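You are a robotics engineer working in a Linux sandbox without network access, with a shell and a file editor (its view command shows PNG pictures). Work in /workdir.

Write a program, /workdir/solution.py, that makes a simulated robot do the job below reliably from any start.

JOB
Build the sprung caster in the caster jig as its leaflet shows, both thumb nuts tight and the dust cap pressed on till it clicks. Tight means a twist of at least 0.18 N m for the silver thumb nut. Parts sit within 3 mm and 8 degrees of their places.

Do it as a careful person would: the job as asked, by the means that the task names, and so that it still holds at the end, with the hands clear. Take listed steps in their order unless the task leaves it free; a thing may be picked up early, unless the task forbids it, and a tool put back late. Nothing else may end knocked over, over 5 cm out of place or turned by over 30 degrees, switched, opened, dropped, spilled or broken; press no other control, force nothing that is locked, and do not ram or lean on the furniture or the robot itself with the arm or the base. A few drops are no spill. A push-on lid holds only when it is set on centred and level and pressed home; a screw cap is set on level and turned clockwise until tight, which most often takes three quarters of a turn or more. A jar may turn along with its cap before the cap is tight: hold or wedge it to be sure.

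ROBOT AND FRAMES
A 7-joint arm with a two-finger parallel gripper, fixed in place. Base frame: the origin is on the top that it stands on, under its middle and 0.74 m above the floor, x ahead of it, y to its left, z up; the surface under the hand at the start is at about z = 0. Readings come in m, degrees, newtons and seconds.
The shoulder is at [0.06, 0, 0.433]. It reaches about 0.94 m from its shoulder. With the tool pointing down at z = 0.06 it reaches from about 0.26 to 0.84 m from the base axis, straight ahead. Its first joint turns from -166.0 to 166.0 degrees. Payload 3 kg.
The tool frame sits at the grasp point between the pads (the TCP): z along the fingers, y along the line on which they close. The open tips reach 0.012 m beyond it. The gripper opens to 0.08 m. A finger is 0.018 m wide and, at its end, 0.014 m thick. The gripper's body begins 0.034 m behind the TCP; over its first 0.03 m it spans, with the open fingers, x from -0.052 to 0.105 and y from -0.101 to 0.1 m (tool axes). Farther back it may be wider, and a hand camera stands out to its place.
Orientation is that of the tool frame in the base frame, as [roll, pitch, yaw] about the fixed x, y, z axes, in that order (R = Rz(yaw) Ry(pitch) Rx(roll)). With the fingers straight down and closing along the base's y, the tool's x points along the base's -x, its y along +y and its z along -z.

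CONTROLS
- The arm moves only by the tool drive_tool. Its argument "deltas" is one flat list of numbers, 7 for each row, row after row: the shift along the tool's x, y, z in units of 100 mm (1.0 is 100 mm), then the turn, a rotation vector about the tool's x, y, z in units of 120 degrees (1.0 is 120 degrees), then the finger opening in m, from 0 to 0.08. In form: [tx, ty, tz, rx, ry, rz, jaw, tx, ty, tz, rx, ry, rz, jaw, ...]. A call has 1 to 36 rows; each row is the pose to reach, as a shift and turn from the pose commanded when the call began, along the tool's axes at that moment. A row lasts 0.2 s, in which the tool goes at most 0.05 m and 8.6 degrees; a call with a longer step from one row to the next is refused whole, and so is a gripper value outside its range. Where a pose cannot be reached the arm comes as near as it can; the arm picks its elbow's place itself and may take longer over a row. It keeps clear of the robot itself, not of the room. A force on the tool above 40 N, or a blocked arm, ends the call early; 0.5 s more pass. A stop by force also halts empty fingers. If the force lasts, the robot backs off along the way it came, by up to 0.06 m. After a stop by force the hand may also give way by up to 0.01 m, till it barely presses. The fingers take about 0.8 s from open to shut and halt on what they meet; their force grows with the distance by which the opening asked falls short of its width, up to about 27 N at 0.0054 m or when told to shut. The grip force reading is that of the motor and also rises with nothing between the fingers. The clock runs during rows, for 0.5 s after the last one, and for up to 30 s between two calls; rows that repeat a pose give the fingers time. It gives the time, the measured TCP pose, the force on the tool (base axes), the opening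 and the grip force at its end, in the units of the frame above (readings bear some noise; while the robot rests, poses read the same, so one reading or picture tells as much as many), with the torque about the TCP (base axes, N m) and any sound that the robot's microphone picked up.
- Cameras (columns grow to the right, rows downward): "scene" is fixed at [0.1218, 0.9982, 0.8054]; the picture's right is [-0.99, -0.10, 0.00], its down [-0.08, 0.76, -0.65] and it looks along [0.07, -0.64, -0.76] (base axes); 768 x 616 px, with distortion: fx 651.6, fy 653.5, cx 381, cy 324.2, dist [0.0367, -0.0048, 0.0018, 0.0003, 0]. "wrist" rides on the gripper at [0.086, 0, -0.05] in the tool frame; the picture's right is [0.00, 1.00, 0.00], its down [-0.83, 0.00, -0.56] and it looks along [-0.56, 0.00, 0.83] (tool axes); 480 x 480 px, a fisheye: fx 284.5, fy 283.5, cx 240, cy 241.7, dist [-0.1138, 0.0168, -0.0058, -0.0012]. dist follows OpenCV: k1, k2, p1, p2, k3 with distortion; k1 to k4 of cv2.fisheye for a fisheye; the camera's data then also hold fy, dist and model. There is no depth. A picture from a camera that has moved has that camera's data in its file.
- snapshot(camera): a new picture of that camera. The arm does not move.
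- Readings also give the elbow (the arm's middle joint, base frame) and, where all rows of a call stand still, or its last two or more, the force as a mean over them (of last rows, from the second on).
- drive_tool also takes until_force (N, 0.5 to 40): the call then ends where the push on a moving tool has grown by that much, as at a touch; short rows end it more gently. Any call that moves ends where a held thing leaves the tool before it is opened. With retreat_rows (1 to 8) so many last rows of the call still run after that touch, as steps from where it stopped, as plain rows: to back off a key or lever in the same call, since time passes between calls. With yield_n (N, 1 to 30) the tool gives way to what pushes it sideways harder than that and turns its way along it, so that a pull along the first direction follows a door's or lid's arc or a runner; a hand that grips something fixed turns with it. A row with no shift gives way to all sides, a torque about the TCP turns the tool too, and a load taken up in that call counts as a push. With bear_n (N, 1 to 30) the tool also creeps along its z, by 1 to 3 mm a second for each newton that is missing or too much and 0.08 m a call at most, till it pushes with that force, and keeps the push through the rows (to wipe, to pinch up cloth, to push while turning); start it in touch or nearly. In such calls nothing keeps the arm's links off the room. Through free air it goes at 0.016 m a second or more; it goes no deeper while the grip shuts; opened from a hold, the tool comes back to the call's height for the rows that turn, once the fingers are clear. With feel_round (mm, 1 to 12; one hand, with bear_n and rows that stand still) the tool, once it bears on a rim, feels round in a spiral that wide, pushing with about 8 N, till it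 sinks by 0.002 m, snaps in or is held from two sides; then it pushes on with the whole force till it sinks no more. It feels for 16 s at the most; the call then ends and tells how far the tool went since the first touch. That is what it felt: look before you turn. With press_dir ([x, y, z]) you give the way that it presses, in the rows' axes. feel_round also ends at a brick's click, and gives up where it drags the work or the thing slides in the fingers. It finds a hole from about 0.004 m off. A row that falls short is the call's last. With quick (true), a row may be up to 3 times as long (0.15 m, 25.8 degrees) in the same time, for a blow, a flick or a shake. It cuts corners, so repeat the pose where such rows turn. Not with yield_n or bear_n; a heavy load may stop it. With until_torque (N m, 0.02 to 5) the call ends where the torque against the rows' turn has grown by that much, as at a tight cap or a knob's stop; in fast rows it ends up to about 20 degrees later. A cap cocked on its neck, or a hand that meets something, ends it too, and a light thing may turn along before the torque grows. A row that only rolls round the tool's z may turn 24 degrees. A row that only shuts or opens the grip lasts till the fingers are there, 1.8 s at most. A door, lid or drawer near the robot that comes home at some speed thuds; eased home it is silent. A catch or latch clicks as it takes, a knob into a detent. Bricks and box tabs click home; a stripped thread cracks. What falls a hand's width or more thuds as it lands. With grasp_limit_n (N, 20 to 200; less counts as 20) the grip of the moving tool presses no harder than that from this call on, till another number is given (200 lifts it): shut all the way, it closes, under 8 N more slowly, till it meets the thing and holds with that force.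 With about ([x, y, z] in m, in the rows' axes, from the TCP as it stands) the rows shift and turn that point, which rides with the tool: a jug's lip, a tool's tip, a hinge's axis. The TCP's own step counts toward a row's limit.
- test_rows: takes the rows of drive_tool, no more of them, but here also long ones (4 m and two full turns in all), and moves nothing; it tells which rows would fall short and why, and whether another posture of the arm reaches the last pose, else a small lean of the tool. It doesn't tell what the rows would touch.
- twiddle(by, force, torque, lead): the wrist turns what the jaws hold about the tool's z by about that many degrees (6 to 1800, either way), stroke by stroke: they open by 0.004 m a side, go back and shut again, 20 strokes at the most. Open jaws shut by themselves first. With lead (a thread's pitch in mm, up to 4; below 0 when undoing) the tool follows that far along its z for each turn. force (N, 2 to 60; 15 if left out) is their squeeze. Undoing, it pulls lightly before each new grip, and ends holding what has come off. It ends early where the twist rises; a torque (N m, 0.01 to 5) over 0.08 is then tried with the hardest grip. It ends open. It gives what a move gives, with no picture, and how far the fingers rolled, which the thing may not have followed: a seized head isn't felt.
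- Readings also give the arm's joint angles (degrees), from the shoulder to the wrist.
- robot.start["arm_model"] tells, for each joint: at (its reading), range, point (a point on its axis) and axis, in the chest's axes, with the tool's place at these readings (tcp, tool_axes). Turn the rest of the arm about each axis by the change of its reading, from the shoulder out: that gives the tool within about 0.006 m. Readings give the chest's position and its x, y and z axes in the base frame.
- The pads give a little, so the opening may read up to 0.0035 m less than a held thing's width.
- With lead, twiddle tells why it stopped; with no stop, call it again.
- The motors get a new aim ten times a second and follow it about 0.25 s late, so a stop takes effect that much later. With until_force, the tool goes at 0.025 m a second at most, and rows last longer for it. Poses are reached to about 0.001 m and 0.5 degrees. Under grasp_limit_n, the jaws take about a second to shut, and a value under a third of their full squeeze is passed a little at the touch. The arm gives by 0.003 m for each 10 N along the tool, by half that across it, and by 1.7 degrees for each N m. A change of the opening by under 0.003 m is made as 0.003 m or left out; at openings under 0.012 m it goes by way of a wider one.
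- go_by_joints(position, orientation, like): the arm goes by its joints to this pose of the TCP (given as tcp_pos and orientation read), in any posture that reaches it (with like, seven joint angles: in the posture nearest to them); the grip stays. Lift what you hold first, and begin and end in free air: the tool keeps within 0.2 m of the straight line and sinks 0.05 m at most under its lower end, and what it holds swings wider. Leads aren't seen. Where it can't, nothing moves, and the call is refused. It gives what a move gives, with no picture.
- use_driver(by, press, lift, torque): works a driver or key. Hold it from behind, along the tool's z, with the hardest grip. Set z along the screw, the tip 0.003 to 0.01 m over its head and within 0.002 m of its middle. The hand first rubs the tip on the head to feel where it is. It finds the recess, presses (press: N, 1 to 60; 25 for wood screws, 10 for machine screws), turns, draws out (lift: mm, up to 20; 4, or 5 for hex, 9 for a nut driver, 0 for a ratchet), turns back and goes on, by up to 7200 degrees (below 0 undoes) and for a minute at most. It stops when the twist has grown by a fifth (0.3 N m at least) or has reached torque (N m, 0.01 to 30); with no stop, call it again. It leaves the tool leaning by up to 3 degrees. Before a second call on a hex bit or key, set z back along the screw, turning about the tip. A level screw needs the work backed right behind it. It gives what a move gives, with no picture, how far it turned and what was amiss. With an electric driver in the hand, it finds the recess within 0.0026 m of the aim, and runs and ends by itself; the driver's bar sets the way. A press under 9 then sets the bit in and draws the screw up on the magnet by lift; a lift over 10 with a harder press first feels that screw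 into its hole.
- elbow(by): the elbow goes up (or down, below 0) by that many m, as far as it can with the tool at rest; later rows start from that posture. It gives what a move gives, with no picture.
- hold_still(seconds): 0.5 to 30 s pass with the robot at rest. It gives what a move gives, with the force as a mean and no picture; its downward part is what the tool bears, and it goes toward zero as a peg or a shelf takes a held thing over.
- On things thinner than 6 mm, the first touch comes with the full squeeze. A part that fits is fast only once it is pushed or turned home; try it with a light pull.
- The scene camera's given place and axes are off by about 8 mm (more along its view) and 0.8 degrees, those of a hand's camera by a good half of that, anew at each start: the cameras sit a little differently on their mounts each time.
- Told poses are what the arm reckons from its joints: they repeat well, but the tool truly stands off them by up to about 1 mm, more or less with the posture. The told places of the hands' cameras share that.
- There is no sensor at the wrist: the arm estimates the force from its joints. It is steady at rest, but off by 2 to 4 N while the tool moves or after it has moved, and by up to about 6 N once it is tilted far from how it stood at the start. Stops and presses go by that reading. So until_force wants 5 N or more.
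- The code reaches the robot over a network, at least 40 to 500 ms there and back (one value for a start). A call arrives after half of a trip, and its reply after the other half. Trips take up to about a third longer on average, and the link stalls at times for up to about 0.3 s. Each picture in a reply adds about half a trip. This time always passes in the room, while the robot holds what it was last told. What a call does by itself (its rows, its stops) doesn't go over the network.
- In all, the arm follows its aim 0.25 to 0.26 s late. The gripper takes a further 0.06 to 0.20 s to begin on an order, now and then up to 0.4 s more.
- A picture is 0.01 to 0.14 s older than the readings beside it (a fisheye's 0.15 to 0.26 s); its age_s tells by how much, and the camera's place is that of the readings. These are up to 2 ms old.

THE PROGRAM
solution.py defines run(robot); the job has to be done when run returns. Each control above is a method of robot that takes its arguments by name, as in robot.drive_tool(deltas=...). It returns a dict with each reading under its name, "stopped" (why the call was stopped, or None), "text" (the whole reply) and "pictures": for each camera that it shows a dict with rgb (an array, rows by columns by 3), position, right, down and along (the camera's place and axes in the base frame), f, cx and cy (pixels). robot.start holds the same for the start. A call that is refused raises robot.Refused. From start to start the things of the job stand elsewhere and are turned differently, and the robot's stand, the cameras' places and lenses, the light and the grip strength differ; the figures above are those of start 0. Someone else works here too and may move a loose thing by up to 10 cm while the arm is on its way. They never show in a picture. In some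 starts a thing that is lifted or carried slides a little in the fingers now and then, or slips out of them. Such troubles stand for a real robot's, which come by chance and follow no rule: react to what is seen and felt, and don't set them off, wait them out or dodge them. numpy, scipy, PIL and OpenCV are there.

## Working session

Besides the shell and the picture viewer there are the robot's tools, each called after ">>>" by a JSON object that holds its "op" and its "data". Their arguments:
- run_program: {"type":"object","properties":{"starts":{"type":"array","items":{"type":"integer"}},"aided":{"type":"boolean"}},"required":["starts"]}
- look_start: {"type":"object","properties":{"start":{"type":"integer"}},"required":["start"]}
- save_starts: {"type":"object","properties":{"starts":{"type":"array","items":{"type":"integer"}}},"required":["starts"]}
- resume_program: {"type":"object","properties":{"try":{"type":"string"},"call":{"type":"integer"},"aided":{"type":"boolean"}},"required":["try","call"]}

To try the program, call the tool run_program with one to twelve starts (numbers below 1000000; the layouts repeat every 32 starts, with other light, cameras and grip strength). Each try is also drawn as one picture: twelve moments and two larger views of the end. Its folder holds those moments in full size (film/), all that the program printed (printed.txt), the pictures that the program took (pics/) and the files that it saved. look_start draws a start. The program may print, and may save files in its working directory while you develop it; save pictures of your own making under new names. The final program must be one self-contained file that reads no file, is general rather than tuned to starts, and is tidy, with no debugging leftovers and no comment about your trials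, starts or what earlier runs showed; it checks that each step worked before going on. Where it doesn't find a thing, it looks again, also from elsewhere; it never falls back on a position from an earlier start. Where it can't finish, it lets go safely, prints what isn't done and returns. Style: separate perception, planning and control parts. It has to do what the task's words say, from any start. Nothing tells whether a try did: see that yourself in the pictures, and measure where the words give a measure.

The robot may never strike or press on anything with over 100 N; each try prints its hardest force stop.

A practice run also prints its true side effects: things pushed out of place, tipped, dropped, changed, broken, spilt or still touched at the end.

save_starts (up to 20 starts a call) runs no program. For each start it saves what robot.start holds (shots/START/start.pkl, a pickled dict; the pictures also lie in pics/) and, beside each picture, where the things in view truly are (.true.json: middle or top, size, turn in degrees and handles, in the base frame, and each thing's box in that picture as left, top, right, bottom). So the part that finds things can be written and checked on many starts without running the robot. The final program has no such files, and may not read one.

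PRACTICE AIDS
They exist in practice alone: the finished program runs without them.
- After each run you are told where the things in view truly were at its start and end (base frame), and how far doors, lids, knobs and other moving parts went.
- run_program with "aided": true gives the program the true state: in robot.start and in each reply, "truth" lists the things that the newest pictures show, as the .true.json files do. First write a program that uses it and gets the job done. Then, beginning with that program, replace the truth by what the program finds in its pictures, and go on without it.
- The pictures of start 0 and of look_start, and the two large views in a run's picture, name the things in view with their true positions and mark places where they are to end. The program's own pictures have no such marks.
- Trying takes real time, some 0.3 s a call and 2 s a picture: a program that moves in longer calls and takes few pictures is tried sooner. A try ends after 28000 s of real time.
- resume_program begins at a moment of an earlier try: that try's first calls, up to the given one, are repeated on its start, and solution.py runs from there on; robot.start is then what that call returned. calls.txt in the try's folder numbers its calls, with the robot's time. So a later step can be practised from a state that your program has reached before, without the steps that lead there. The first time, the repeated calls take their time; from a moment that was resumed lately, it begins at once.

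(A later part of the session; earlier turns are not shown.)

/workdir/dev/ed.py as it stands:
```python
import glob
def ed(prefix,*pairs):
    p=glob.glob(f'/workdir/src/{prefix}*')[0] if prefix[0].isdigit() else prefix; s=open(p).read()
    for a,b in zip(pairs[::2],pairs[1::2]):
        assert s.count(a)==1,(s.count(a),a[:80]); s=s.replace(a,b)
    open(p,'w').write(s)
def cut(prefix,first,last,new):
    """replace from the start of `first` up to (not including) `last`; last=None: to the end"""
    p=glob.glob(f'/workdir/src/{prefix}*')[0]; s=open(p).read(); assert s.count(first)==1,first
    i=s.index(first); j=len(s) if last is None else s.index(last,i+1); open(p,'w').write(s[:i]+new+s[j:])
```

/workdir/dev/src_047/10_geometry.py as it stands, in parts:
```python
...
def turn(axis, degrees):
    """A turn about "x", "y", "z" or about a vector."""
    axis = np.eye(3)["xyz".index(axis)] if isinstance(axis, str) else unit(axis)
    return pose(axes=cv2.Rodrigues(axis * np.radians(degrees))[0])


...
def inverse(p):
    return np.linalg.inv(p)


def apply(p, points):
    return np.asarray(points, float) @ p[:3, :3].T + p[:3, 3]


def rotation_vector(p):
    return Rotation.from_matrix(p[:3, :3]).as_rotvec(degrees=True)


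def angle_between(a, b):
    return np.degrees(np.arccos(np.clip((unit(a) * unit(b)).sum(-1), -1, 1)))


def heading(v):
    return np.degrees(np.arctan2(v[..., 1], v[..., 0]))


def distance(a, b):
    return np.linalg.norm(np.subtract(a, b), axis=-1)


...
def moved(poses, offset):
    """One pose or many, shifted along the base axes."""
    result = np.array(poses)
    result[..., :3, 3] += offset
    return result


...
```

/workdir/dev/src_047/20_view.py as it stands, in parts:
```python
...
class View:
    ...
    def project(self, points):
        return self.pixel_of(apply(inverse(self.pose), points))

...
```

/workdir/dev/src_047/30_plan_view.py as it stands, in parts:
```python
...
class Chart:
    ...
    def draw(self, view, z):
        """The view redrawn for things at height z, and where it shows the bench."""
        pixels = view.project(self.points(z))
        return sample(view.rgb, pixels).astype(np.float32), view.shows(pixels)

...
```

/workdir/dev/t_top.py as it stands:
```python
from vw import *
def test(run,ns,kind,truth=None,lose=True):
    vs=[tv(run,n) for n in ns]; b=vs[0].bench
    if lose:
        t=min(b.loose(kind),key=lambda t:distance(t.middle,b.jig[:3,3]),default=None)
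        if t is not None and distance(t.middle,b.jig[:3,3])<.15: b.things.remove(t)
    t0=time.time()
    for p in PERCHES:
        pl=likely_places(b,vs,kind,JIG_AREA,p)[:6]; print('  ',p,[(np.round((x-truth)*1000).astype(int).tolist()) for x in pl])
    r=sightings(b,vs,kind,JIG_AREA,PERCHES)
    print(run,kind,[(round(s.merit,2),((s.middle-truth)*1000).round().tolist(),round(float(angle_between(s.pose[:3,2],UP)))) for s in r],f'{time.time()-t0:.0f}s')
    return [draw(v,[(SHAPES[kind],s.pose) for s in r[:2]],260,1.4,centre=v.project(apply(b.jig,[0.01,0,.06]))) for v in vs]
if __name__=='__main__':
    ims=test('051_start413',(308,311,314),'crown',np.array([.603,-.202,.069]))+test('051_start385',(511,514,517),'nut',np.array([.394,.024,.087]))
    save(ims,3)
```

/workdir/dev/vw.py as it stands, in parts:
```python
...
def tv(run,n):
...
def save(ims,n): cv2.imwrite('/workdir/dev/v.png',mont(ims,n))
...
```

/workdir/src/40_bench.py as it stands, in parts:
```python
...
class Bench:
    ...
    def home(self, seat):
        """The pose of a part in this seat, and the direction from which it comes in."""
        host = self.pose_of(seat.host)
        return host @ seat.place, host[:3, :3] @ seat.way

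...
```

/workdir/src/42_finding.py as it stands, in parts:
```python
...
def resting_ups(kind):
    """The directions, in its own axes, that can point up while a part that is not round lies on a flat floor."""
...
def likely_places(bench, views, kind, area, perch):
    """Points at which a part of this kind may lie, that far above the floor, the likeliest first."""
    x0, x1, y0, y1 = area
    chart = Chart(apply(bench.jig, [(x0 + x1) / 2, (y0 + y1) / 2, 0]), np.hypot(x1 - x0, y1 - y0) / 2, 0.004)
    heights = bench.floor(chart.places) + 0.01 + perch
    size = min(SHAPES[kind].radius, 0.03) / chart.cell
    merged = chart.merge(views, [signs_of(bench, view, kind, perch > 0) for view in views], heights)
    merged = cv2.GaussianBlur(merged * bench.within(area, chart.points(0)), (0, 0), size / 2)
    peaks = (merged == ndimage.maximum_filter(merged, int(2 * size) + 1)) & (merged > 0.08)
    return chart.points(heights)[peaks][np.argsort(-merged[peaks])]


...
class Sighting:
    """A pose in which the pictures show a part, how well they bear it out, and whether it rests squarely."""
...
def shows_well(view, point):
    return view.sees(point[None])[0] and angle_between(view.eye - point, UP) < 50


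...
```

View /workdir/dev/v.png

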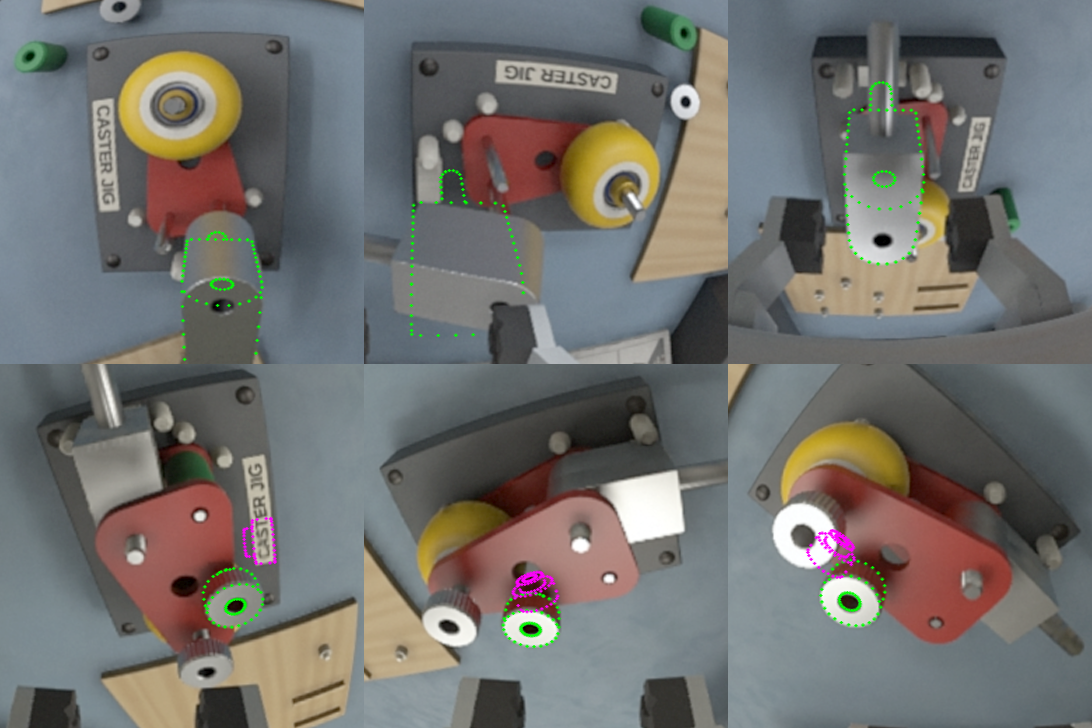

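```bash
cd /workdir/dev; cat ../src/20_view.py ../src/30_plan_view.py
```

```text
# =============================================================================
# Perception: pictures and the fitting of shapes to their edges
# =============================================================================

class View:
    """One picture with its lens and the pose of its camera."""

    tones = None

    def __init__(self, picture, correction=np.eye(4)):
        u, _, vt = np.linalg.svd(np.column_stack([picture["right"], picture["down"], picture["along"]]))
        self.told = pose(picture["position"], u @ vt)
        self.pose = self.told @ correction
        self.focal = np.array([picture["f"], picture.get("fy", picture["f"])], float)
        self.centre = np.array([picture["cx"], picture["cy"]], float)
        self.dist = np.array(picture.get("dist", np.zeros(5)), float)
        self.fisheye = picture.get("model") == "fisheye"
        self.rgb = np.asarray(picture["rgb"])
        self.usable = np.zeros(self.rgb.shape[:2], np.uint8)
        self.usable[3:-3, 3:-3] = 1
        self.blockers = []
        self._slopes = self._edge_maps = None

    @property
    def eye(self):
        return self.pose[:3, 3]

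    def pixel_of(self, q):
        """Pixels of points given in the camera's frame."""
        if self.fisheye:
            radius = np.hypot(q[..., 0], q[..., 1]) + 1e-12
            angle = np.minimum(np.arctan2(radius, q[..., 2]), 1.35)
            bent = angle * np.polyval([*self.dist[3::-1], 1], angle ** 2)
            return q[..., :2] * (bent / radius)[..., None] * self.focal + self.centre
        depth = np.maximum(q[..., 2], 1e-3)
        x, y = np.clip(q[..., 0] / depth, -1.5, 1.5), np.clip(q[..., 1] / depth, -1.5, 1.5)
        k1, k2, p1, p2, k3 = self.dist
        r2 = x * x + y * y
        radial = 1 + r2 * (k1 + r2 * (k2 + r2 * k3))
        flat = [x * radial + 2 * p1 * x * y + p2 * (r2 + 2 * x * x), y * radial + p1 * (r2 + 2 * y * y) + 2 * p2 * x * y]
        return np.stack(flat, -1) * self.focal + self.centre

    def project(self, points):
        return self.pixel_of(apply(inverse(self.pose), points))

    def ray(self, pixels):
        flat = (np.asarray(pixels, float) - self.centre) / self.focal
        if self.fisheye:
            bent = np.hypot(flat[..., 0], flat[..., 1]) + 1e-12
            angle = bent
            for _ in range(12):
                angle = np.minimum(bent / np.polyval([*self.dist[3::-1], 1], angle ** 2), 1.35)
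            q = np.concatenate([flat * (np.sin(angle) / bent)[..., None], np.cos(angle)[..., None]], -1)
        else:
            flat = cv2.undistortPoints(flat.reshape(-1, 1, 2), np.eye(3), self.dist).reshape(flat.shape)
            q = unit(np.concatenate([flat, np.ones_like(flat[..., :1])], -1))
        return q @ self.pose[:3, :3].T

    def at_height(self, pixels, z):
        ray = self.ray(pixels)
        return self.eye + ray * ((z - self.eye[2]) / np.minimum(ray[..., 2], -1e-3))[..., None]

    def shows(self, pixels):
        return sample(self.usable, pixels, cv2.INTER_NEAREST) > 0

    def sees(self, points):
        """Which points lie in the picture with none of the blockers in front of them."""
        seen = self.shows(self.project(points))
        for shape, where in self.blockers:
            seen[seen] = ~shape.hides(apply(inverse(where), points[seen]), apply(inverse(where), self.eye))
        return seen

    def behind(self, shape, where):
        """A copy of the view for use on what lies round and behind this shape."""
        view = copy(self)
        view.blockers = self.blockers + [(shape, where)]
        return view

    def silhouette(self, shape, where, first_body=0):
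        mask = np.zeros_like(self.usable)
        for _, corners in shape.bodies[first_body:]:
            pixels = np.round(self.project(apply(where, corners)) * 16).astype(np.int32)
            cv2.fillConvexPoly(mask, cv2.convexHull(pixels), 1, shift=4)
        return mask

    def slopes(self):
        """Colour gradients, along the columns and along the rows."""
        if self._slopes is None:
            toned = np.sqrt(self.rgb.astype(np.float32) / max(float(np.percentile(self.rgb, 90)), 40.0) + 0.02)
            red, green, blue = cv2.split(toned)
            channels = [cv2.GaussianBlur((red + green + blue) / 3, (0, 0), 0.6),
                        cv2.GaussianBlur(red - blue, (0, 0), 0.8) * 0.8,
                        cv2.GaussianBlur(green - (red + blue) / 2, (0, 0), 0.8) * 0.8]
            colour = cv2.merge(channels)
            self._slopes = cv2.Scharr(colour, -1, 1, 0) / 32, cv2.Scharr(colour, -1, 0, 1) / 32
        return self._slopes

    def edge_maps(self):
        """For eight directions, how near each pixel is to a clear edge that faces that way, from 0 to 255."""
        if self._edge_maps is None:
            across, down = self.slopes()
            strength = np.array([np.linalg.norm(across * np.cos(a) + down * np.sin(a), axis=2) for a in np.arange(8) * np.pi / 8])
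            aligned = (strength / (strength.max(0) + 1e-6)) ** 4 * np.clip((strength - 0.008) / 0.04, 0, 1)
            spread = [cv2.GaussianBlur(cv2.dilate(m, np.ones((2, 2))), (0, 0), 1.0) for m in aligned]
            self._edge_maps = np.round(np.array(spread) * 255).astype(np.uint8)
        return self._edge_maps


def sample(image, pixels, mode=cv2.INTER_LINEAR):
    """The image's values at an array of (column, row) places; zero outside."""
    pixels = np.asarray(pixels, np.float32)
    count = pixels.size // 2
    padded = np.zeros((count // 1024 + 1, 1024, 2), np.float32)
    padded.reshape(-1, 2)[:count] = pixels.reshape(-1, 2)
    values = cv2.remap(image, padded, None, mode)
    return values.reshape(-1, *image.shape[2:])[:count].reshape(*pixels.shape[:-1], *image.shape[2:])


def edges_in_view(shape, view, in_camera):
    """The shape's edge pieces that the picture should show: index, pixel, normal and weight."""
    index, weight = shape.visible(inverse(in_camera)[:3, 3])
    points = apply(in_camera, shape.points[index])
    half = shape.spans[index] @ in_camera[:3, :3].T / 2
    pixel = view.pixel_of(points)
    along = view.pixel_of(points + half) - view.pixel_of(points - half)
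    keep = view.sees(apply(view.pose, points))
    weight = weight * np.minimum(np.linalg.norm(along, axis=1), 6.0) / 3.0
    return index[keep], pixel[keep], unit(along[keep, ::-1] * [1, -1]), weight[keep]


def edge_strength(view, pixel, normal):
    """How sharply the colour changes along the normal at these pixels."""
    across, down = view.slopes()
    slope = sample(across, pixel) * normal[..., :1] + sample(down, pixel) * normal[..., 1:]
    return np.linalg.norm(slope, axis=-1)


def nearest_edges(view, pixel, normal, reach):
    """For each pixel the offset along its normal to the likeliest edge, and how clear that edge is."""
    step = 0.5
    offsets = np.arange(-reach - step, reach + 1.5 * step, step)
    line = pixel[:, None] + offsets[:, None] * normal[:, None]
    side = normal[:, None, ::-1] * [1, -1]
    strength = sum(edge_strength(view, line + k * side, normal[:, None]) for k in (-1, 0, 1)) / 3
    left, middle, right = strength[:, :-2], strength[:, 1:-1], strength[:, 2:]
    merit = np.sqrt(middle) * np.exp(-0.7 * (offsets[1:-1] / reach) ** 2) * (middle >= left) * (middle > right)
    best = np.arange(len(pixel)), merit.argmax(1)
    bend = np.minimum(left[best] - 2 * middle[best] + right[best], -1e-9)
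    offset = offsets[1:-1][best[1]] + step * np.clip((left[best] - right[best]) / (2 * bend), -1, 1)
    return offset, np.clip((middle[best] - 0.008) / 0.025, 0, 1) * (merit[best] > 0)


def solve_edges(shape, views, in_camera, spread, reaches):
    """Find the parameters for which in_camera(parameters, view) lays the shape on the pictures' edges.

    The spread tells how far each parameter may stray from zero. Returns the parameters and
    the share of the expected edges that the pictures bear out.
    """
    free = np.flatnonzero(spread)
    values, support, spread = np.zeros(len(spread)), 0.0, np.asarray(spread, float)[free]
    for reach in reaches:
        rows, offsets, weights, expected = [], [], [], 1e-9
        for view in views:
            index, pixel, normal, weight = edges_in_view(shape, view, in_camera(values, view))
            if len(index) == 0:
                continue
            offset, clarity = nearest_edges(view, pixel, normal, reach)
            nudged = view.pixel_of(np.array([apply(in_camera(values + 1e-5 * e, view), shape.points[index])
                                             for e in np.eye(len(values))[free]]))
            rows.append(((nudged - pixel) * normal).sum(2).T / 1e-5)
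            offsets.append(offset)
            weights.append(weight * clarity)
            expected += weight.sum()
        if not rows:
            break
        rows, offsets, weights = np.vstack(rows), np.concatenate(offsets), np.concatenate(weights)
        change, scale = np.zeros(len(free)), max(0.25 * reach, 0.45)
        for _ in range(5):
            trust = weights / (1 + ((offsets - rows @ change) / scale) ** 2)
            change = np.linalg.solve(rows.T @ (rows * trust[:, None]) + np.diag(spread ** -2.0),
                                     rows.T @ (trust * offsets) - values[free] / spread ** 2)
        values[free] += change
        support = float(weights @ np.exp(-0.5 * ((offsets - rows @ change) / 0.7) ** 2) / expected)
    return values, support


def fit(shape, views, guess, spread, reaches=(6, 4, 3, 2, 2), axes=np.eye(4), slack=0.0):
    """Refine a pose. The spread is x, y, z in mm, then turns about x, y, z in degrees, all in the given axes.

    With slack, the shape may look that many mm larger or smaller in each picture without seeming nearer or farther,
    and a picture may be a little out against the last one, the more so the further the hand has turned since.
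    """
    pivot = pose(apply(guess, shape.middle), axes[:3, :3])
    from_pivot, spread, errors = inverse(pivot) @ guess, [*(np.array(spread[:3]) * MM), *np.radians(spread[3:])], {}
    for view in views if slack else ():
        sight, turned = pivot[:3, 3] - view.eye, np.linalg.norm(rotation_vector(inverse(view.pose) @ views[-1].pose))
        sideways = frame((0, 0, 0), sight)[:3, :2] * min(turned / 150, 0.5) * MM
        errors[view] = len(spread), np.column_stack([sight * slack * MM / shape.radius, sideways])
        spread += [1, turned > 5, turned > 5]

    def in_camera(values, view):
        first, effects = errors.get(view, (0, np.zeros((3, 3))))
        return inverse(view.pose) @ pose(effects @ values[first:first + 3]) @ pivot @ nudge(values) @ from_pivot

    values, support = solve_edges(shape, views, in_camera, spread, reaches)
    return pivot @ nudge(values) @ from_pivot, support


# =============================================================================
# Perception: the bench from above, and the jig on it
# =============================================================================

class Chart:
    """A square grid laid on the bench, for pictures redrawn as if from straight above."""

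    def __init__(self, centre, half_size, cell):
        self.cell = cell
        self.corner = np.asarray(centre)[:2] - half_size
        steps = np.arange(int(round(2 * half_size / cell)) + 1) * cell
        self.places = np.stack(np.meshgrid(steps, steps), -1) + self.corner

    def points(self, z):
        return np.dstack([self.places, np.broadcast_to(z, self.places.shape[:2])])

    def draw(self, view, z):
        """The view redrawn for things at height z, and where it shows the bench."""
        pixels = view.project(self.points(z))
        return sample(view.rgb, pixels).astype(np.float32), view.shows(pixels)

    def merge(self, views, images, z):
        """The mean of one image for each view; a view counts the more, the steeper it looks down."""
        points, total, count = self.points(z), 0.0, 0.05
        for view, image in zip(views, images):
            weight = view.sees(points) * np.clip(unit(view.eye - points)[..., 2] - 0.55, 0, 1)
            total, count = total + weight * sample(image.astype(np.float32), view.project(points)), count + weight
        return (total / count).astype(np.float32)

    def place(self, index):
        return self.corner + np.asarray(index, float) * self.cell


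def jig_template(facing, lean, cell):
    """How bright the jig looks from above, when things that stand on it seem to lean that far per unit of height."""
    half = int(0.1 / cell)
    image, mask = np.zeros((2, 2 * half + 1, 2 * half + 1), np.float32)

    def paint(target, points, value):
        points = apply(turn("z", facing), points)
        flat = points[:, :2] + lean * (points[:, 2:] - JIG_TOP * MM)
        cv2.fillConvexPoly(target, cv2.convexHull(np.round((flat / cell + half) * 16).astype(np.int32)), value, shift=4)

    plate, *fittings = (corners for _, corners in SHAPES["jig"].bodies)
    paint(mask, plate[plate[:, 2] > 0], 1.0)
    for corners in fittings:
        paint(image, corners, 1.0)
    return cv2.GaussianBlur(image, (0, 0), 1.0), mask


def find_jig(view, guess, half_size, swing):
    """The jig's pose in one picture and the support for it, sought that far and that many degrees from a guess."""
    chart = Chart(guess[:3, 3], half_size + 0.1, 0.003)
    rgb, shown = chart.draw(view, JIG_TOP * MM)
    grey = cv2.GaussianBlur(rgb.min(2), (0, 0), 0.8)
    detail = np.log(grey + 15) - np.log(cv2.medianBlur(grey.astype(np.uint8), 15) + 15.0).astype(np.float32)
    detail = np.clip(detail, 0, 0.9) * cv2.erode(shown.astype(np.uint8), np.ones((9, 9)))
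    sight = guess[:3, 3] - view.eye
    candidates = []
    for facing in heading(guess[:3, 0]) + np.arange(-swing, swing + 1, 5):
        image, mask = jig_template(facing, sight[:2] / -sight[2], chart.cell)
        pattern = (image - (image * mask).sum() / mask.sum()) * mask
        energy = cv2.matchTemplate(detail ** 2, mask, cv2.TM_CCORR)
        match = cv2.matchTemplate(detail, pattern, cv2.TM_CCORR) / np.sqrt(energy + 3) / np.linalg.norm(pattern)
        _, score, _, spot = cv2.minMaxLoc(match)
        candidates.append((score, facing, *chart.place(np.array(spot) + len(image) // 2)))
    fits = [fit(SHAPES["jig"], [view], shift(x, y) @ turn("z", facing), (10, 10, 6, 1, 1, 5))
            for _, facing, x, y in sorted(candidates, reverse=True)[:4]]
    return max(fits, key=lambda found: found[1])
```

```bash
cd /workdir/dev; ls ../runs/051_start413/v3[1-5]*.pkl | xargs -n1 basename | tr '\n' ' '; python - <<'E'
from t_top import *
run='051_start413'; tr=np.array([.603,-.202,.069])
ns=[int(f[-7:-4]) for f in sorted(glob.glob(f'/workdir/runs/{run}/v*.pkl')) if 314<int(f[-7:-4])<470]
good=[]
for n in ns:
    v=tv(run,n)
    if shows_well(v,tr): good.append(n); print(n,round(distance(v.eye,tr),3),round(float(angle_between(v.eye-tr,UP))),round(float(heading(v.eye-tr))),end='; ')
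print()
ims=test(run,good[:3],'crown',tr,False)+test(run,good[3:6],'crown',tr,False)
save(ims,3)
E
```

```text
v311.pkl v314.pkl v318.pkl v321.pkl v324.pkl v327.pkl v330.pkl v333.pkl v336.pkl v339.pkl v342.pkl v345.pkl v349.pkl v352.pkl v355.pkl v358.pkl 318 0.184 20 -107; 324 0.179 25 68; 327 0.246 48 -143; 330 0.268 44 -152; 333 0.217 27 -17; 362 0.324 33 162; 371 0.286 18 -34; 387 0.354 40 100; 390 0.136 26 136; 393 0.207 23 142; 396 0.187 23 -70; 399 0.244 48 -135; 402 0.189 31 34; 405 0.198 15 28; 408 0.267 44 -151; 418 0.273 42 -38; 440 0.275 9 -140; 461 0.335 36 15; 
   0.012 [[-40, 51, -19]]
   0.028 [[-32, 51, -3]]
   0.044 [[-24, 47, 13]]
   0.06 [[-16, 43, 29]]
051_start413 crown [] 10sTraceback (most recent call last):
  File "<stdin>", line 9, in <module>
  File "/workdir/dev/t_top.py", line 12, in test
    return [draw(v,[(SHAPES[kind],s.pose) for s in r[:2]],260,1.4,centre=v.project(apply(b.jig,[0.01,0,.06]))) for v in vs]
            ~~~~^^^^^^^^^^^^^^^^^^^^^^^^^^^^^^^^^^^^^^^^^^^^^^^^^^^^^^^^^^^^^^^^^^^^^^^^^^^^^^^^^^^^^^^^^^^^^^
  File "/workdir/dev/lib.py", line 19, in draw
    allp=np.vstack(px)
    return _nx.concatenate(arrs, 0, dtype=dtype, casting=casting)
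           ~~~~~~~~~~~~~~~^^^^^^^^^^^^^^^^^^^^^^^^^^^^^^^^^^^^^^^
ValueError: need at least one array to concatenate
```

View /workdir/dev/v.png

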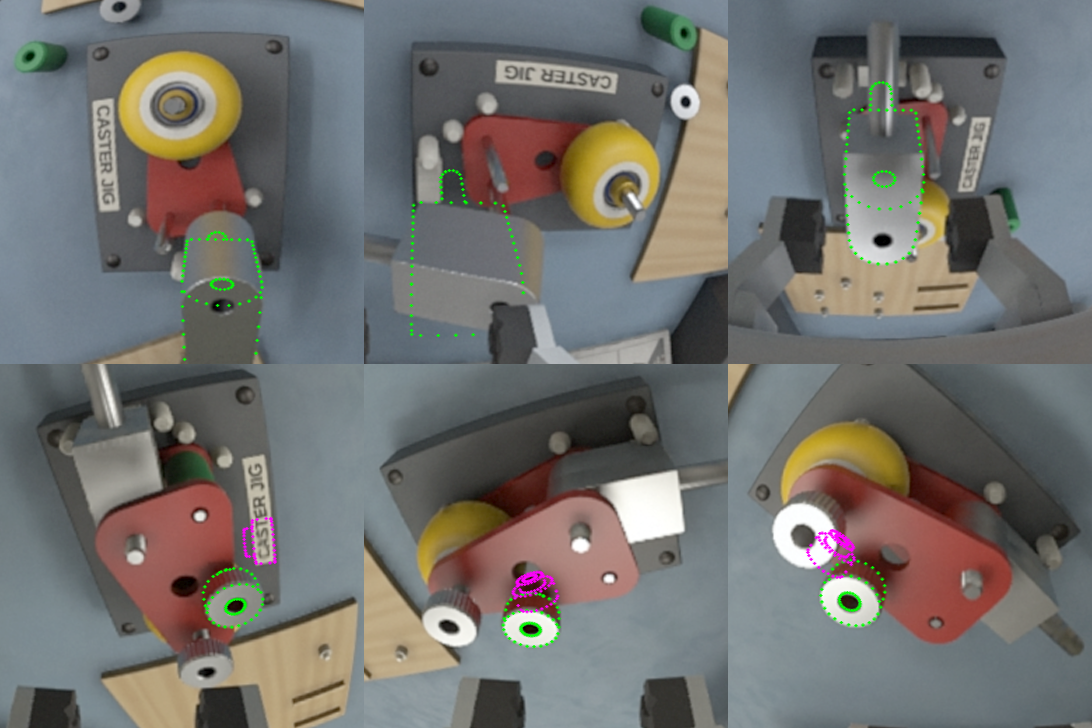

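```bash
cd /workdir/dev; cat > e.py <<'E'
from ed import *
ed('42','size = min(SHAPES[kind].radius, 0.03) / chart.cell','size = min(SHAPES[kind].radius, 0.01 if perch else 0.03) / chart.cell')
ed('t_top.py',"[(SHAPES[kind],s.pose) for s in r[:2]]","[(SHAPES[kind],s.pose) for s in r[:2]] or [(SHAPES['jig'],b.jig)]")
E
python e.py; cat > t_top2.py <<'E'
from t_top import *
run='051_start413'; tr=np.array([.603,-.202,.069])
ims=test(run,(318,324,333),'crown',tr,False)+test(run,(393,396,402),'crown',tr,False)+test('051_start385',(511,514,517),'nut',np.array([.394,.024,.087]))
save(ims,3)
E
python t_top2.py
```

```text
   0.012 [[-56, 47, -19], [-24, 39, -19], [-28, 67, -19], [0, 31, -19], [12, -25, -47]]
   0.028 [[-28, 55, -3], [0, 71, -31], [-48, 51, -3], [0, 31, -3], [24, -25, -31], [-108, 95, -31]]
   0.044 [[-24, 43, 13], [-4, 51, 13], [-40, 51, 13], [28, -25, -15], [0, 75, -15], [-28, 23, 13]]
   0.06 [[-8, 43, 29], [-28, 15, 29], [-24, 35, 29], [32, -21, 1], [-44, 23, 29], [-32, 55, 29]]
051_start413 crown [(np.float64(0.36), [-51.0, 3.0, 20.0], 88)] 37s
   0.012 [[-128, 79, -47], [-88, 43, -19], [36, -1, -47], [-20, 23, -19], [-92, 75, -19], [12, 15, -19]]
   0.028 [[-120, 79, -31], [-84, 43, -3], [16, 11, -3], [-24, 23, -3], [-92, 71, -3], [-56, 79, -3]]
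   0.044 [[-112, 75, 13], [-84, 43, 13], [-92, 67, 13], [-20, 15, 13], [12, 11, 13], [8, -5, 13]]
   0.06 [[-32, 27, 29], [-108, 71, 29], [-80, 43, 29], [20, 31, 29], [4, 15, 29], [-4, 43, 29]]
051_start413 crown [(np.float64(0.47), [-76.0, 38.0, 15.0], 78), (np.float64(0.44), [-124.0, 85.0, -54.0], 90)] 15s
   0.012 [[56, 14, -37], [-24, 26, -37]]
   0.028 [[-24, 18, -21], [-44, 18, -49], [56, 2, -21], [52, 18, -21], [84, -18, -49]]
   0.044 [[-12, 10, -5], [-32, 30, -33], [56, 10, -5]]
   0.06 [[-4, -2, 11], [64, -2, 11]]
051_start385 nut [(np.float64(0.8), [-2.0, -1.0, 1.0], 2), (np.float64(0.39), [-11.0, 25.0, -49.0], 75), (np.float64(0.38), [-16.0, 14.0, -34.0], 122)] 7s
```

```bash
cd /workdir/dev; cat > t_top3.py <<'E'
from t_top import *
run='051_start413'; tr=np.array([.603,-.202,.069])
vs=[tv(run,n) for n in (318,324,333,393,396,402)]; b=vs[0].bench; seat=SEATS[7]; H=b.home(seat)[0]; sh=SHAPES['crown']
best=[]
for tip in (-30,-16,0,16,30):
  for roll in (-15,0,15):
    G=H@turn('y',tip)@turn('x',roll); G=moved(G,tr-apply(G,sh.middle))
    for dz in (0,.01,.02):
        s=Sighting(b,vs[:3],'crown',moved(G,UP*dz)); best.append((s.merit,tip,roll,dz,s))
best.sort(key=lambda x:-x[0])
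for m,t,r,dz,s in best[:5]: print(round(m,2),t,r,dz,((s.middle-tr)*1000).round(),rotation_vector(inverse(H)@s.pose).round())
print((apply(H,sh.middle)*1000).round(), sh.middle, [u.round(2) for u in resting_ups('crown')])
save([draw(v,[(sh,best[0][4].pose)],200,1.8,centre=v.project(tr)) for v in vs],3)
E
python t_top3.py
```

```text
0.25 30 -15 0.02 [ 1. -1. 20.] [-26.  28.   5.]
0.24 16 0 0.01 [3. 1. 9.] [-1. 14. -0.]
0.24 16 15 0.01 [-6.  3.  2.] [11. 24. -6.]
0.24 16 0 0.02 [ 1.  2. 19.] [ 3. 13. -2.]
0.23 16 15 0.02 [ 1. -2. 20.] [18. 20. -2.]
[ 614. -199.   54.] [0.037 0.    0.02 ] [array([ 0.,  1., -0.]), array([-0., -1., -0.]), array([0., 0., 1.]), array([ 0.,  0., -1.]), array([-1., -0., -0.])]
```

View /workdir/dev/v.png

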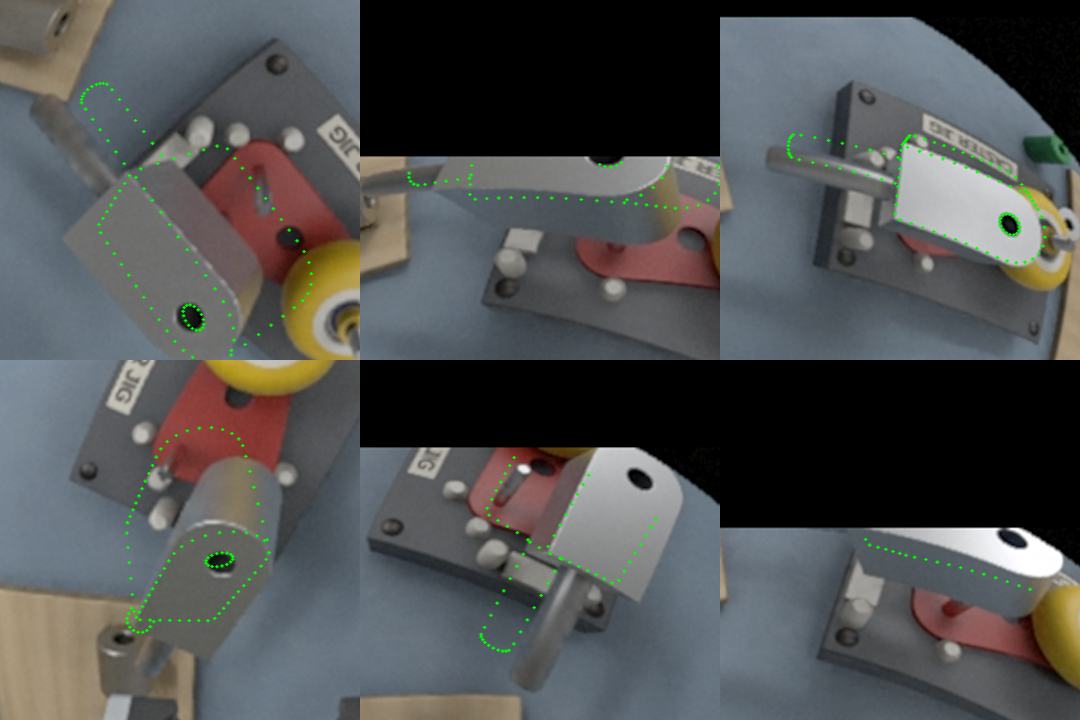

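```bash
cd /workdir/dev; sed -i 's/tr=np.array(\[.603,-.202,.069\])/tr=np.array([.615,-.201,.094])/' t_top2.py t_top3.py; python t_top3.py; sed -i 's/(318,324,333)/(318,333,393)/; s/(393,396,402)/(308,311,314)/' t_top2.py; python t_top2.py | grep 051; W=200 ./lg 051_start413 'search crown' 14
```

```text
0.77 0 -15 0 [ 1.  0. -0.] [-0. 16.  0.]
0.77 16 0 0 [ 1.  0. -0.] [-0. 16.  0.]
0.77 16 -15 0 [ 1.  0. -0.] [-0. 16.  0.]
0.77 0 0 0 [ 1.  0. -0.] [-0. 16.  0.]
0.77 30 0 0 [ 1.  0. -0.] [-0. 16.  0.]
[ 614. -199.   54.] [0.037 0.    0.02 ] [array([ 0.,  1., -0.]), array([-0., -1., -0.]), array([0., 0., 1.]), array([ 0.,  0., -1.]), array([-1., -0., -0.])]
051_start413 crown [(np.float64(0.73), [1.0, 0.0, -0.0], 16)] 44s
051_start413 crown [(np.float64(0.44), [-96.0, 61.0, -8.0], 102)] 30s
051_start385 nut [(np.float64(0.8), [-2.0, -1.0, 1.0], 2), (np.float64(0.39), [-11.0, 25.0, -49.0], 75), (np.float64(0.38), [-16.0, 14.0, -34.0], 122)] 13s
[387 t558] search crown (170s)
[390 t573] track_assembly v390 d[-0.3 -0.2 -0.] r[0. 0. 0.2] T 
[390 t573] _found_on_peg crown False 
[402 t584] sightings crown  
[464 t685] sightings crown [(0.36, [592.0, -764.0, 52.0])] (19s)
[470 t705] inspect crown None d[0. 0. 0.] r[-0. -0. -0.] at [591.8 -764.1 52.3] tilt 73 steady False sNone TRUE[24.2 563.1 41.7] tilt 106 (25s)
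[470 t705] search crown (220s)
[470 t705] _found_on_peg crown False 
[485 t723] sightings crown  (8s)
[525 t777] sightings crown  (9s)
[558 t834] sightings crown [(0.4, [629.0, -819.0, 15.0])] (19s)
[558 t834] inspect !! there is no place to look from
[558 t834] search crown (227s)
[559 t851] END
```

```bash
cd /workdir/dev; grep -h "sits_on_peg\|_unwind\|go_by_joints False" ../runs/051*/log.txt | cut -c1-120 | awk '{$1="";$2="";print}' | sort | uniq -c | sort -rn | head -40; W=200 ./lg 051_start385 '===== bumper' 26; W=220 ./lg 051_start408 '===== plain leg' 16; grep -B6 -A6 "passed its limit" ../runs/051_start410/log.txt | cut -c1-200
```

```text
      1   sits_on_peg v420 False 0.16
      1   sits_on_peg v417 False 0.13
      1   sits_on_peg v391 True 0.90
      1   sits_on_peg v339 True 0.90
      1   sits_on_peg v259 False 0.16
      1   sits_on_peg v256 False 0.17
      1   sits_on_peg v245 False 0.41
      1   sits_on_peg v208 False 0.14
      1   sits_on_peg v207 False 0.37
      1   sits_on_peg v204 False 0.13
      1   sits_on_peg v118 False 0.33
      1   sits_on_peg v116 False 0.29
      1   sits_on_peg v102 True 0.90
      1   go_by_joints False [226.5 372.2 144.5] [112. 25. -30. 146. -78. 39. -19.] -> [112. 25. -30. 146. -78. 39.
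[264 t431] ===== bumper real 768 cpu 57 peak 309MB now 186
[270 t440] inspect bumper v267,270 d[0.1 -1.6 -0.] r[-0. 0. -55.3] at [533.8 -2.9 19.5] steady True s0.62 TRUE[-0.8 1.9 0.5] (15s)
[273 t446] track bumper v267,270,273 True d[-0.3 0.1 0.5] r[-0.1 0. -1.] s0.87 TRUE[-0.5 1.8 0.] 
[275 t450] _descend lag [-0.7 -0.2 -0.5] aim [0. 0. 0.] F[-1.8 0. 0.9] 
[276 t450] track bumper v267,270,273,276 True d[-0.2 0.1 0.2] r[-0.1 -0. 1.5] s0.82 TRUE[-0.3 1.7 -0.1] 
[278 t453] track_in_hand v278 d[-0. -0.2 -0.] r[0.1 0. 0.3] s0.84 TRUE[-0.4 1.9 -0.2] 
[278 t453] grasp bumper True style ('across', 0, 2) w21.5 twist 29 lean 0 (18s)
[279 t455] act drive_tool None None z49.8 j7 -16 
[280 t456] DROPPED bumper [532.3 -2.8 49.7] None
[280 t456] drive injected slip F[-0.9 0.9 1.] w20.5 {}  
[284 t462] _look_at_load v284 d[0. 0. -0.] r[-0.1 0.4 -0.] s0.38 
[284 t462] track_assembly v284 d[0.1 0.8 0.1] r[0. -0.1 0.1] T 
[287 t470] drive stopped in row 14: the force on the tool changed by as much as was ask F[-1.4 0.9 1.5] w20.5 {'until_force': 8.0}  (9s)
[287 t470] push bumper False gap 19.9 short 0 twist -47 F[-1.4 0.9 1.5] (14s)
[288 t477] drive stopped in row 3: it sank and bears again, or is held from two sides; F[1.5 1.5 1.1] w20.5 {'bear_n': 8, 'feel_round': 3, 'press_dir': [0.0026239643567021235, -0.003974076690667806, 0
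[288 t477] _feel False gap 19.6 d[-1.1 -0.6 -0.3] r[0.1 -1.1 0.3] wrist_force: [1.5, 1.5, 1.1] | mean force: [-0.06, 0.21, 8.92] | the tool went since the first touch: [-0.0009, -0.0003, 0.0] | stoppe
[292 t481] _look_at_load v292 d[0.1 -0.2 1.1] r[-0. 0.2 -0.] s0.41 
[292 t481] track_assembly v292 d[-2. 2.7 0.] r[0. -0.1 2.1] T 
[295 t489] drive stopped in row 14: the force on the tool changed by as much as was ask F[0.8 -1.1 2.4] w20.5 {'until_force': 8.0}  (14s)
[295 t489] push bumper False gap 18.6 short 0 twist -45 F[0.8 -1.1 2.4] (23s)
[296 t498] drive stopped in row 3: it sank and bears again, or is held from two sides; F[0.4 -1.1 1.9] w20.5 {'bear_n': 8, 'feel_round': 3, 'press_dir': [0.008803272368064002, -0.004800764401236998, 0
[296 t498] _feel False gap 18.3 d[0.7 1.6 -0.3] r[-0.4 -0.2 -0.4] wrist_force: [0.4, -1.1, 1.9] | mean force: [1.29, -0.68, 9.17] | the tool went since the first touch: [0.0005, 0.0012, -0.0002] | sto
[300 t502] _look_at_load v300 d[0. 0.1 -0.] r[-0. -0. 0.] s0.34 
[300 t502] track_assembly v300 d[0.4 -0.1 0.] r[0. -0.1 -0.1] T 
[303 t510] drive stopped in row 14: the force on the tool changed by as much as was ask F[-0.8 1. 2.3] w20.5 {'until_force': 8.0}  
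[303 t510] push bumper False gap 18.1 short 0 twist -45 F[-0.8 1. 2.3] (11s)
[316 t493] ===== plain leg real 883 cpu 71 peak 311MB now 186
[319 t497] track_board narrow board v319 True d[0.1 -0.2 0.] r[0. 0. 0.] 
[319 t497] track plain leg v319 True d[-0.1 -0.2 -0.1] r[0.1 0. -0.2] s0.81 TRUE[1.1 0.1 0.2] 
[319 t497] inspect plain leg v319 d[-0. -0.4 -0.1] r[0.1 0. -0.2] at [201.9 -98.1 20.8] steady True s0.81 TRUE[1.1 0.1 0.2] 
[327 t509] inspect nut None d[0. 0. 0.] r[0. 0. 0.] at [253.7 -261.1 12.3] tilt 89 steady False sNone TRUE[-0.7 -1.9 -0.3] tilt 53 (15s)
[327 t509] _put_aside nut False (15s)
[327 t509] _make_way !! the hand has no room to handle the plain leg
[330 t516] track_assembly v330 d[0.5 -0.1 0.1] r[0. -0. -0.4] T 
[333 t520] track_board narrow board v333 True d[-0.2 0.2 0.] r[0. 0. -0.] 
[333 t520] track plain leg v333 True d[-0. -0.1 -0.1] r[0.2 0. 0.1] s0.79 TRUE[1.3 0.1 0.3] 
[333 t520] inspect plain leg v333 d[-0.2 0.1 -0.1] r[0.2 0. 0.1] at [201.7 -98.1 20.7] steady True s0.79 TRUE[1.3 0.1 0.3] 
[339 t527] inspect nut v336,339 d[-0.8 -1.8 -1.5] r[37.7 32.1 164.1] at [252.9 -262.9 10.8] tilt 57 steady False s0.49 TRUE[0.1 -0.1 1.2] tilt 53 (12s)
[343 t544] track nut v336,339,343 True d[-0.5 0.3 0.5] r[0.6 0.5 -0.1] s0.64 TRUE[0.6 -0.4 0.7] tilt 53 
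[345 t549] _descend lag [0.7 -0.5 0.2] aim [0. 0. 0.] F[0.2 1.2 1.5] 
[346 t549] track nut v336,339,343,346 True d[-0.1 -0.3 0.9] r[-1.2 1.1 -1.1] s0.44 TRUE[0.7 -0.1 -0.1] tilt 53 
[348 t551] track_in_hand v348 d[0. 0.7 -0.] r[0. 0.1 1.6] s0.61 TRUE[0.7 -0.1 -0.2] tilt 53 
[212 t319] track spacer v206,209,212 True d[-0.2  0.   0.4] r[ 0.1  0.  -0.2] s0.74 TRUE[ 1.  -0.2  0.2] tilt 0 
[214 t321] track_in_hand v214 d[ 0. -0. -0.] r[-0.  0.  0.] s0.72 TRUE[ 1.2 -0.4  0.2] tilt 0 
[214 t321] grasp spacer True style ('across', 0, 8) w14.2 twist 32 lean 0 (15s)
[219 t327] _look_at_load v219 d[-0.  -0.1 -0.2] r[-0.  -0.1 -0. ] s0.78 
[219 t327] track_assembly v219 d[ 0.3 -0.1  0. ] r[-0.   0.  -0.1] T 
[223 t336] push upper spacer True gap 4.2 short 4 twist 19 F[-0.9  1.3  1.6] (17s)
[224 t337] drive stopped in row 1: the force on the tool passed its limit at 40 N (the  F[ 1.4  0.5 -1.2] w20.1 {}  ['stops so far: 1, the hardest at 40 N'] 
[231 t348] drive stopped in row 14: the force on the tool changed by as much as was ask F[ 0.6 -0.8 -0.2] w10.2 {'until_force': 10}  ['stops so far: 1, the hardest at 40 N'] 
[234 t352] tamp 0.5 of 24 (20s)
[235 t352] track_assembly v235 d[0.6 0.7 0. ] r[ 0.   0.  -0.8] T 
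[235 t352] gap_in_seat upper spacer v235 gap 0.1 d[-0.  -0.   0.1] r[ 0.  0. -0.] s0.36 TRUE[-0.4  0.2 -0. ] tilt 0 
[238 t356] gap_in_seat upper spacer v235,238 gap -0.3 d[-0.3 -0.1 -0.3] r[ 0. -0.  0.] s0.36 TRUE[-0.1  0.3  0.4] tilt 0 
[241 t360] gap_in_seat upper spacer v235,238,241 gap 0.0 d[-0.1 -0.4  0. ] r[0.  0.  0.1] s0.47 TRUE[-0.3  0.6  0.1] tilt 0 
```

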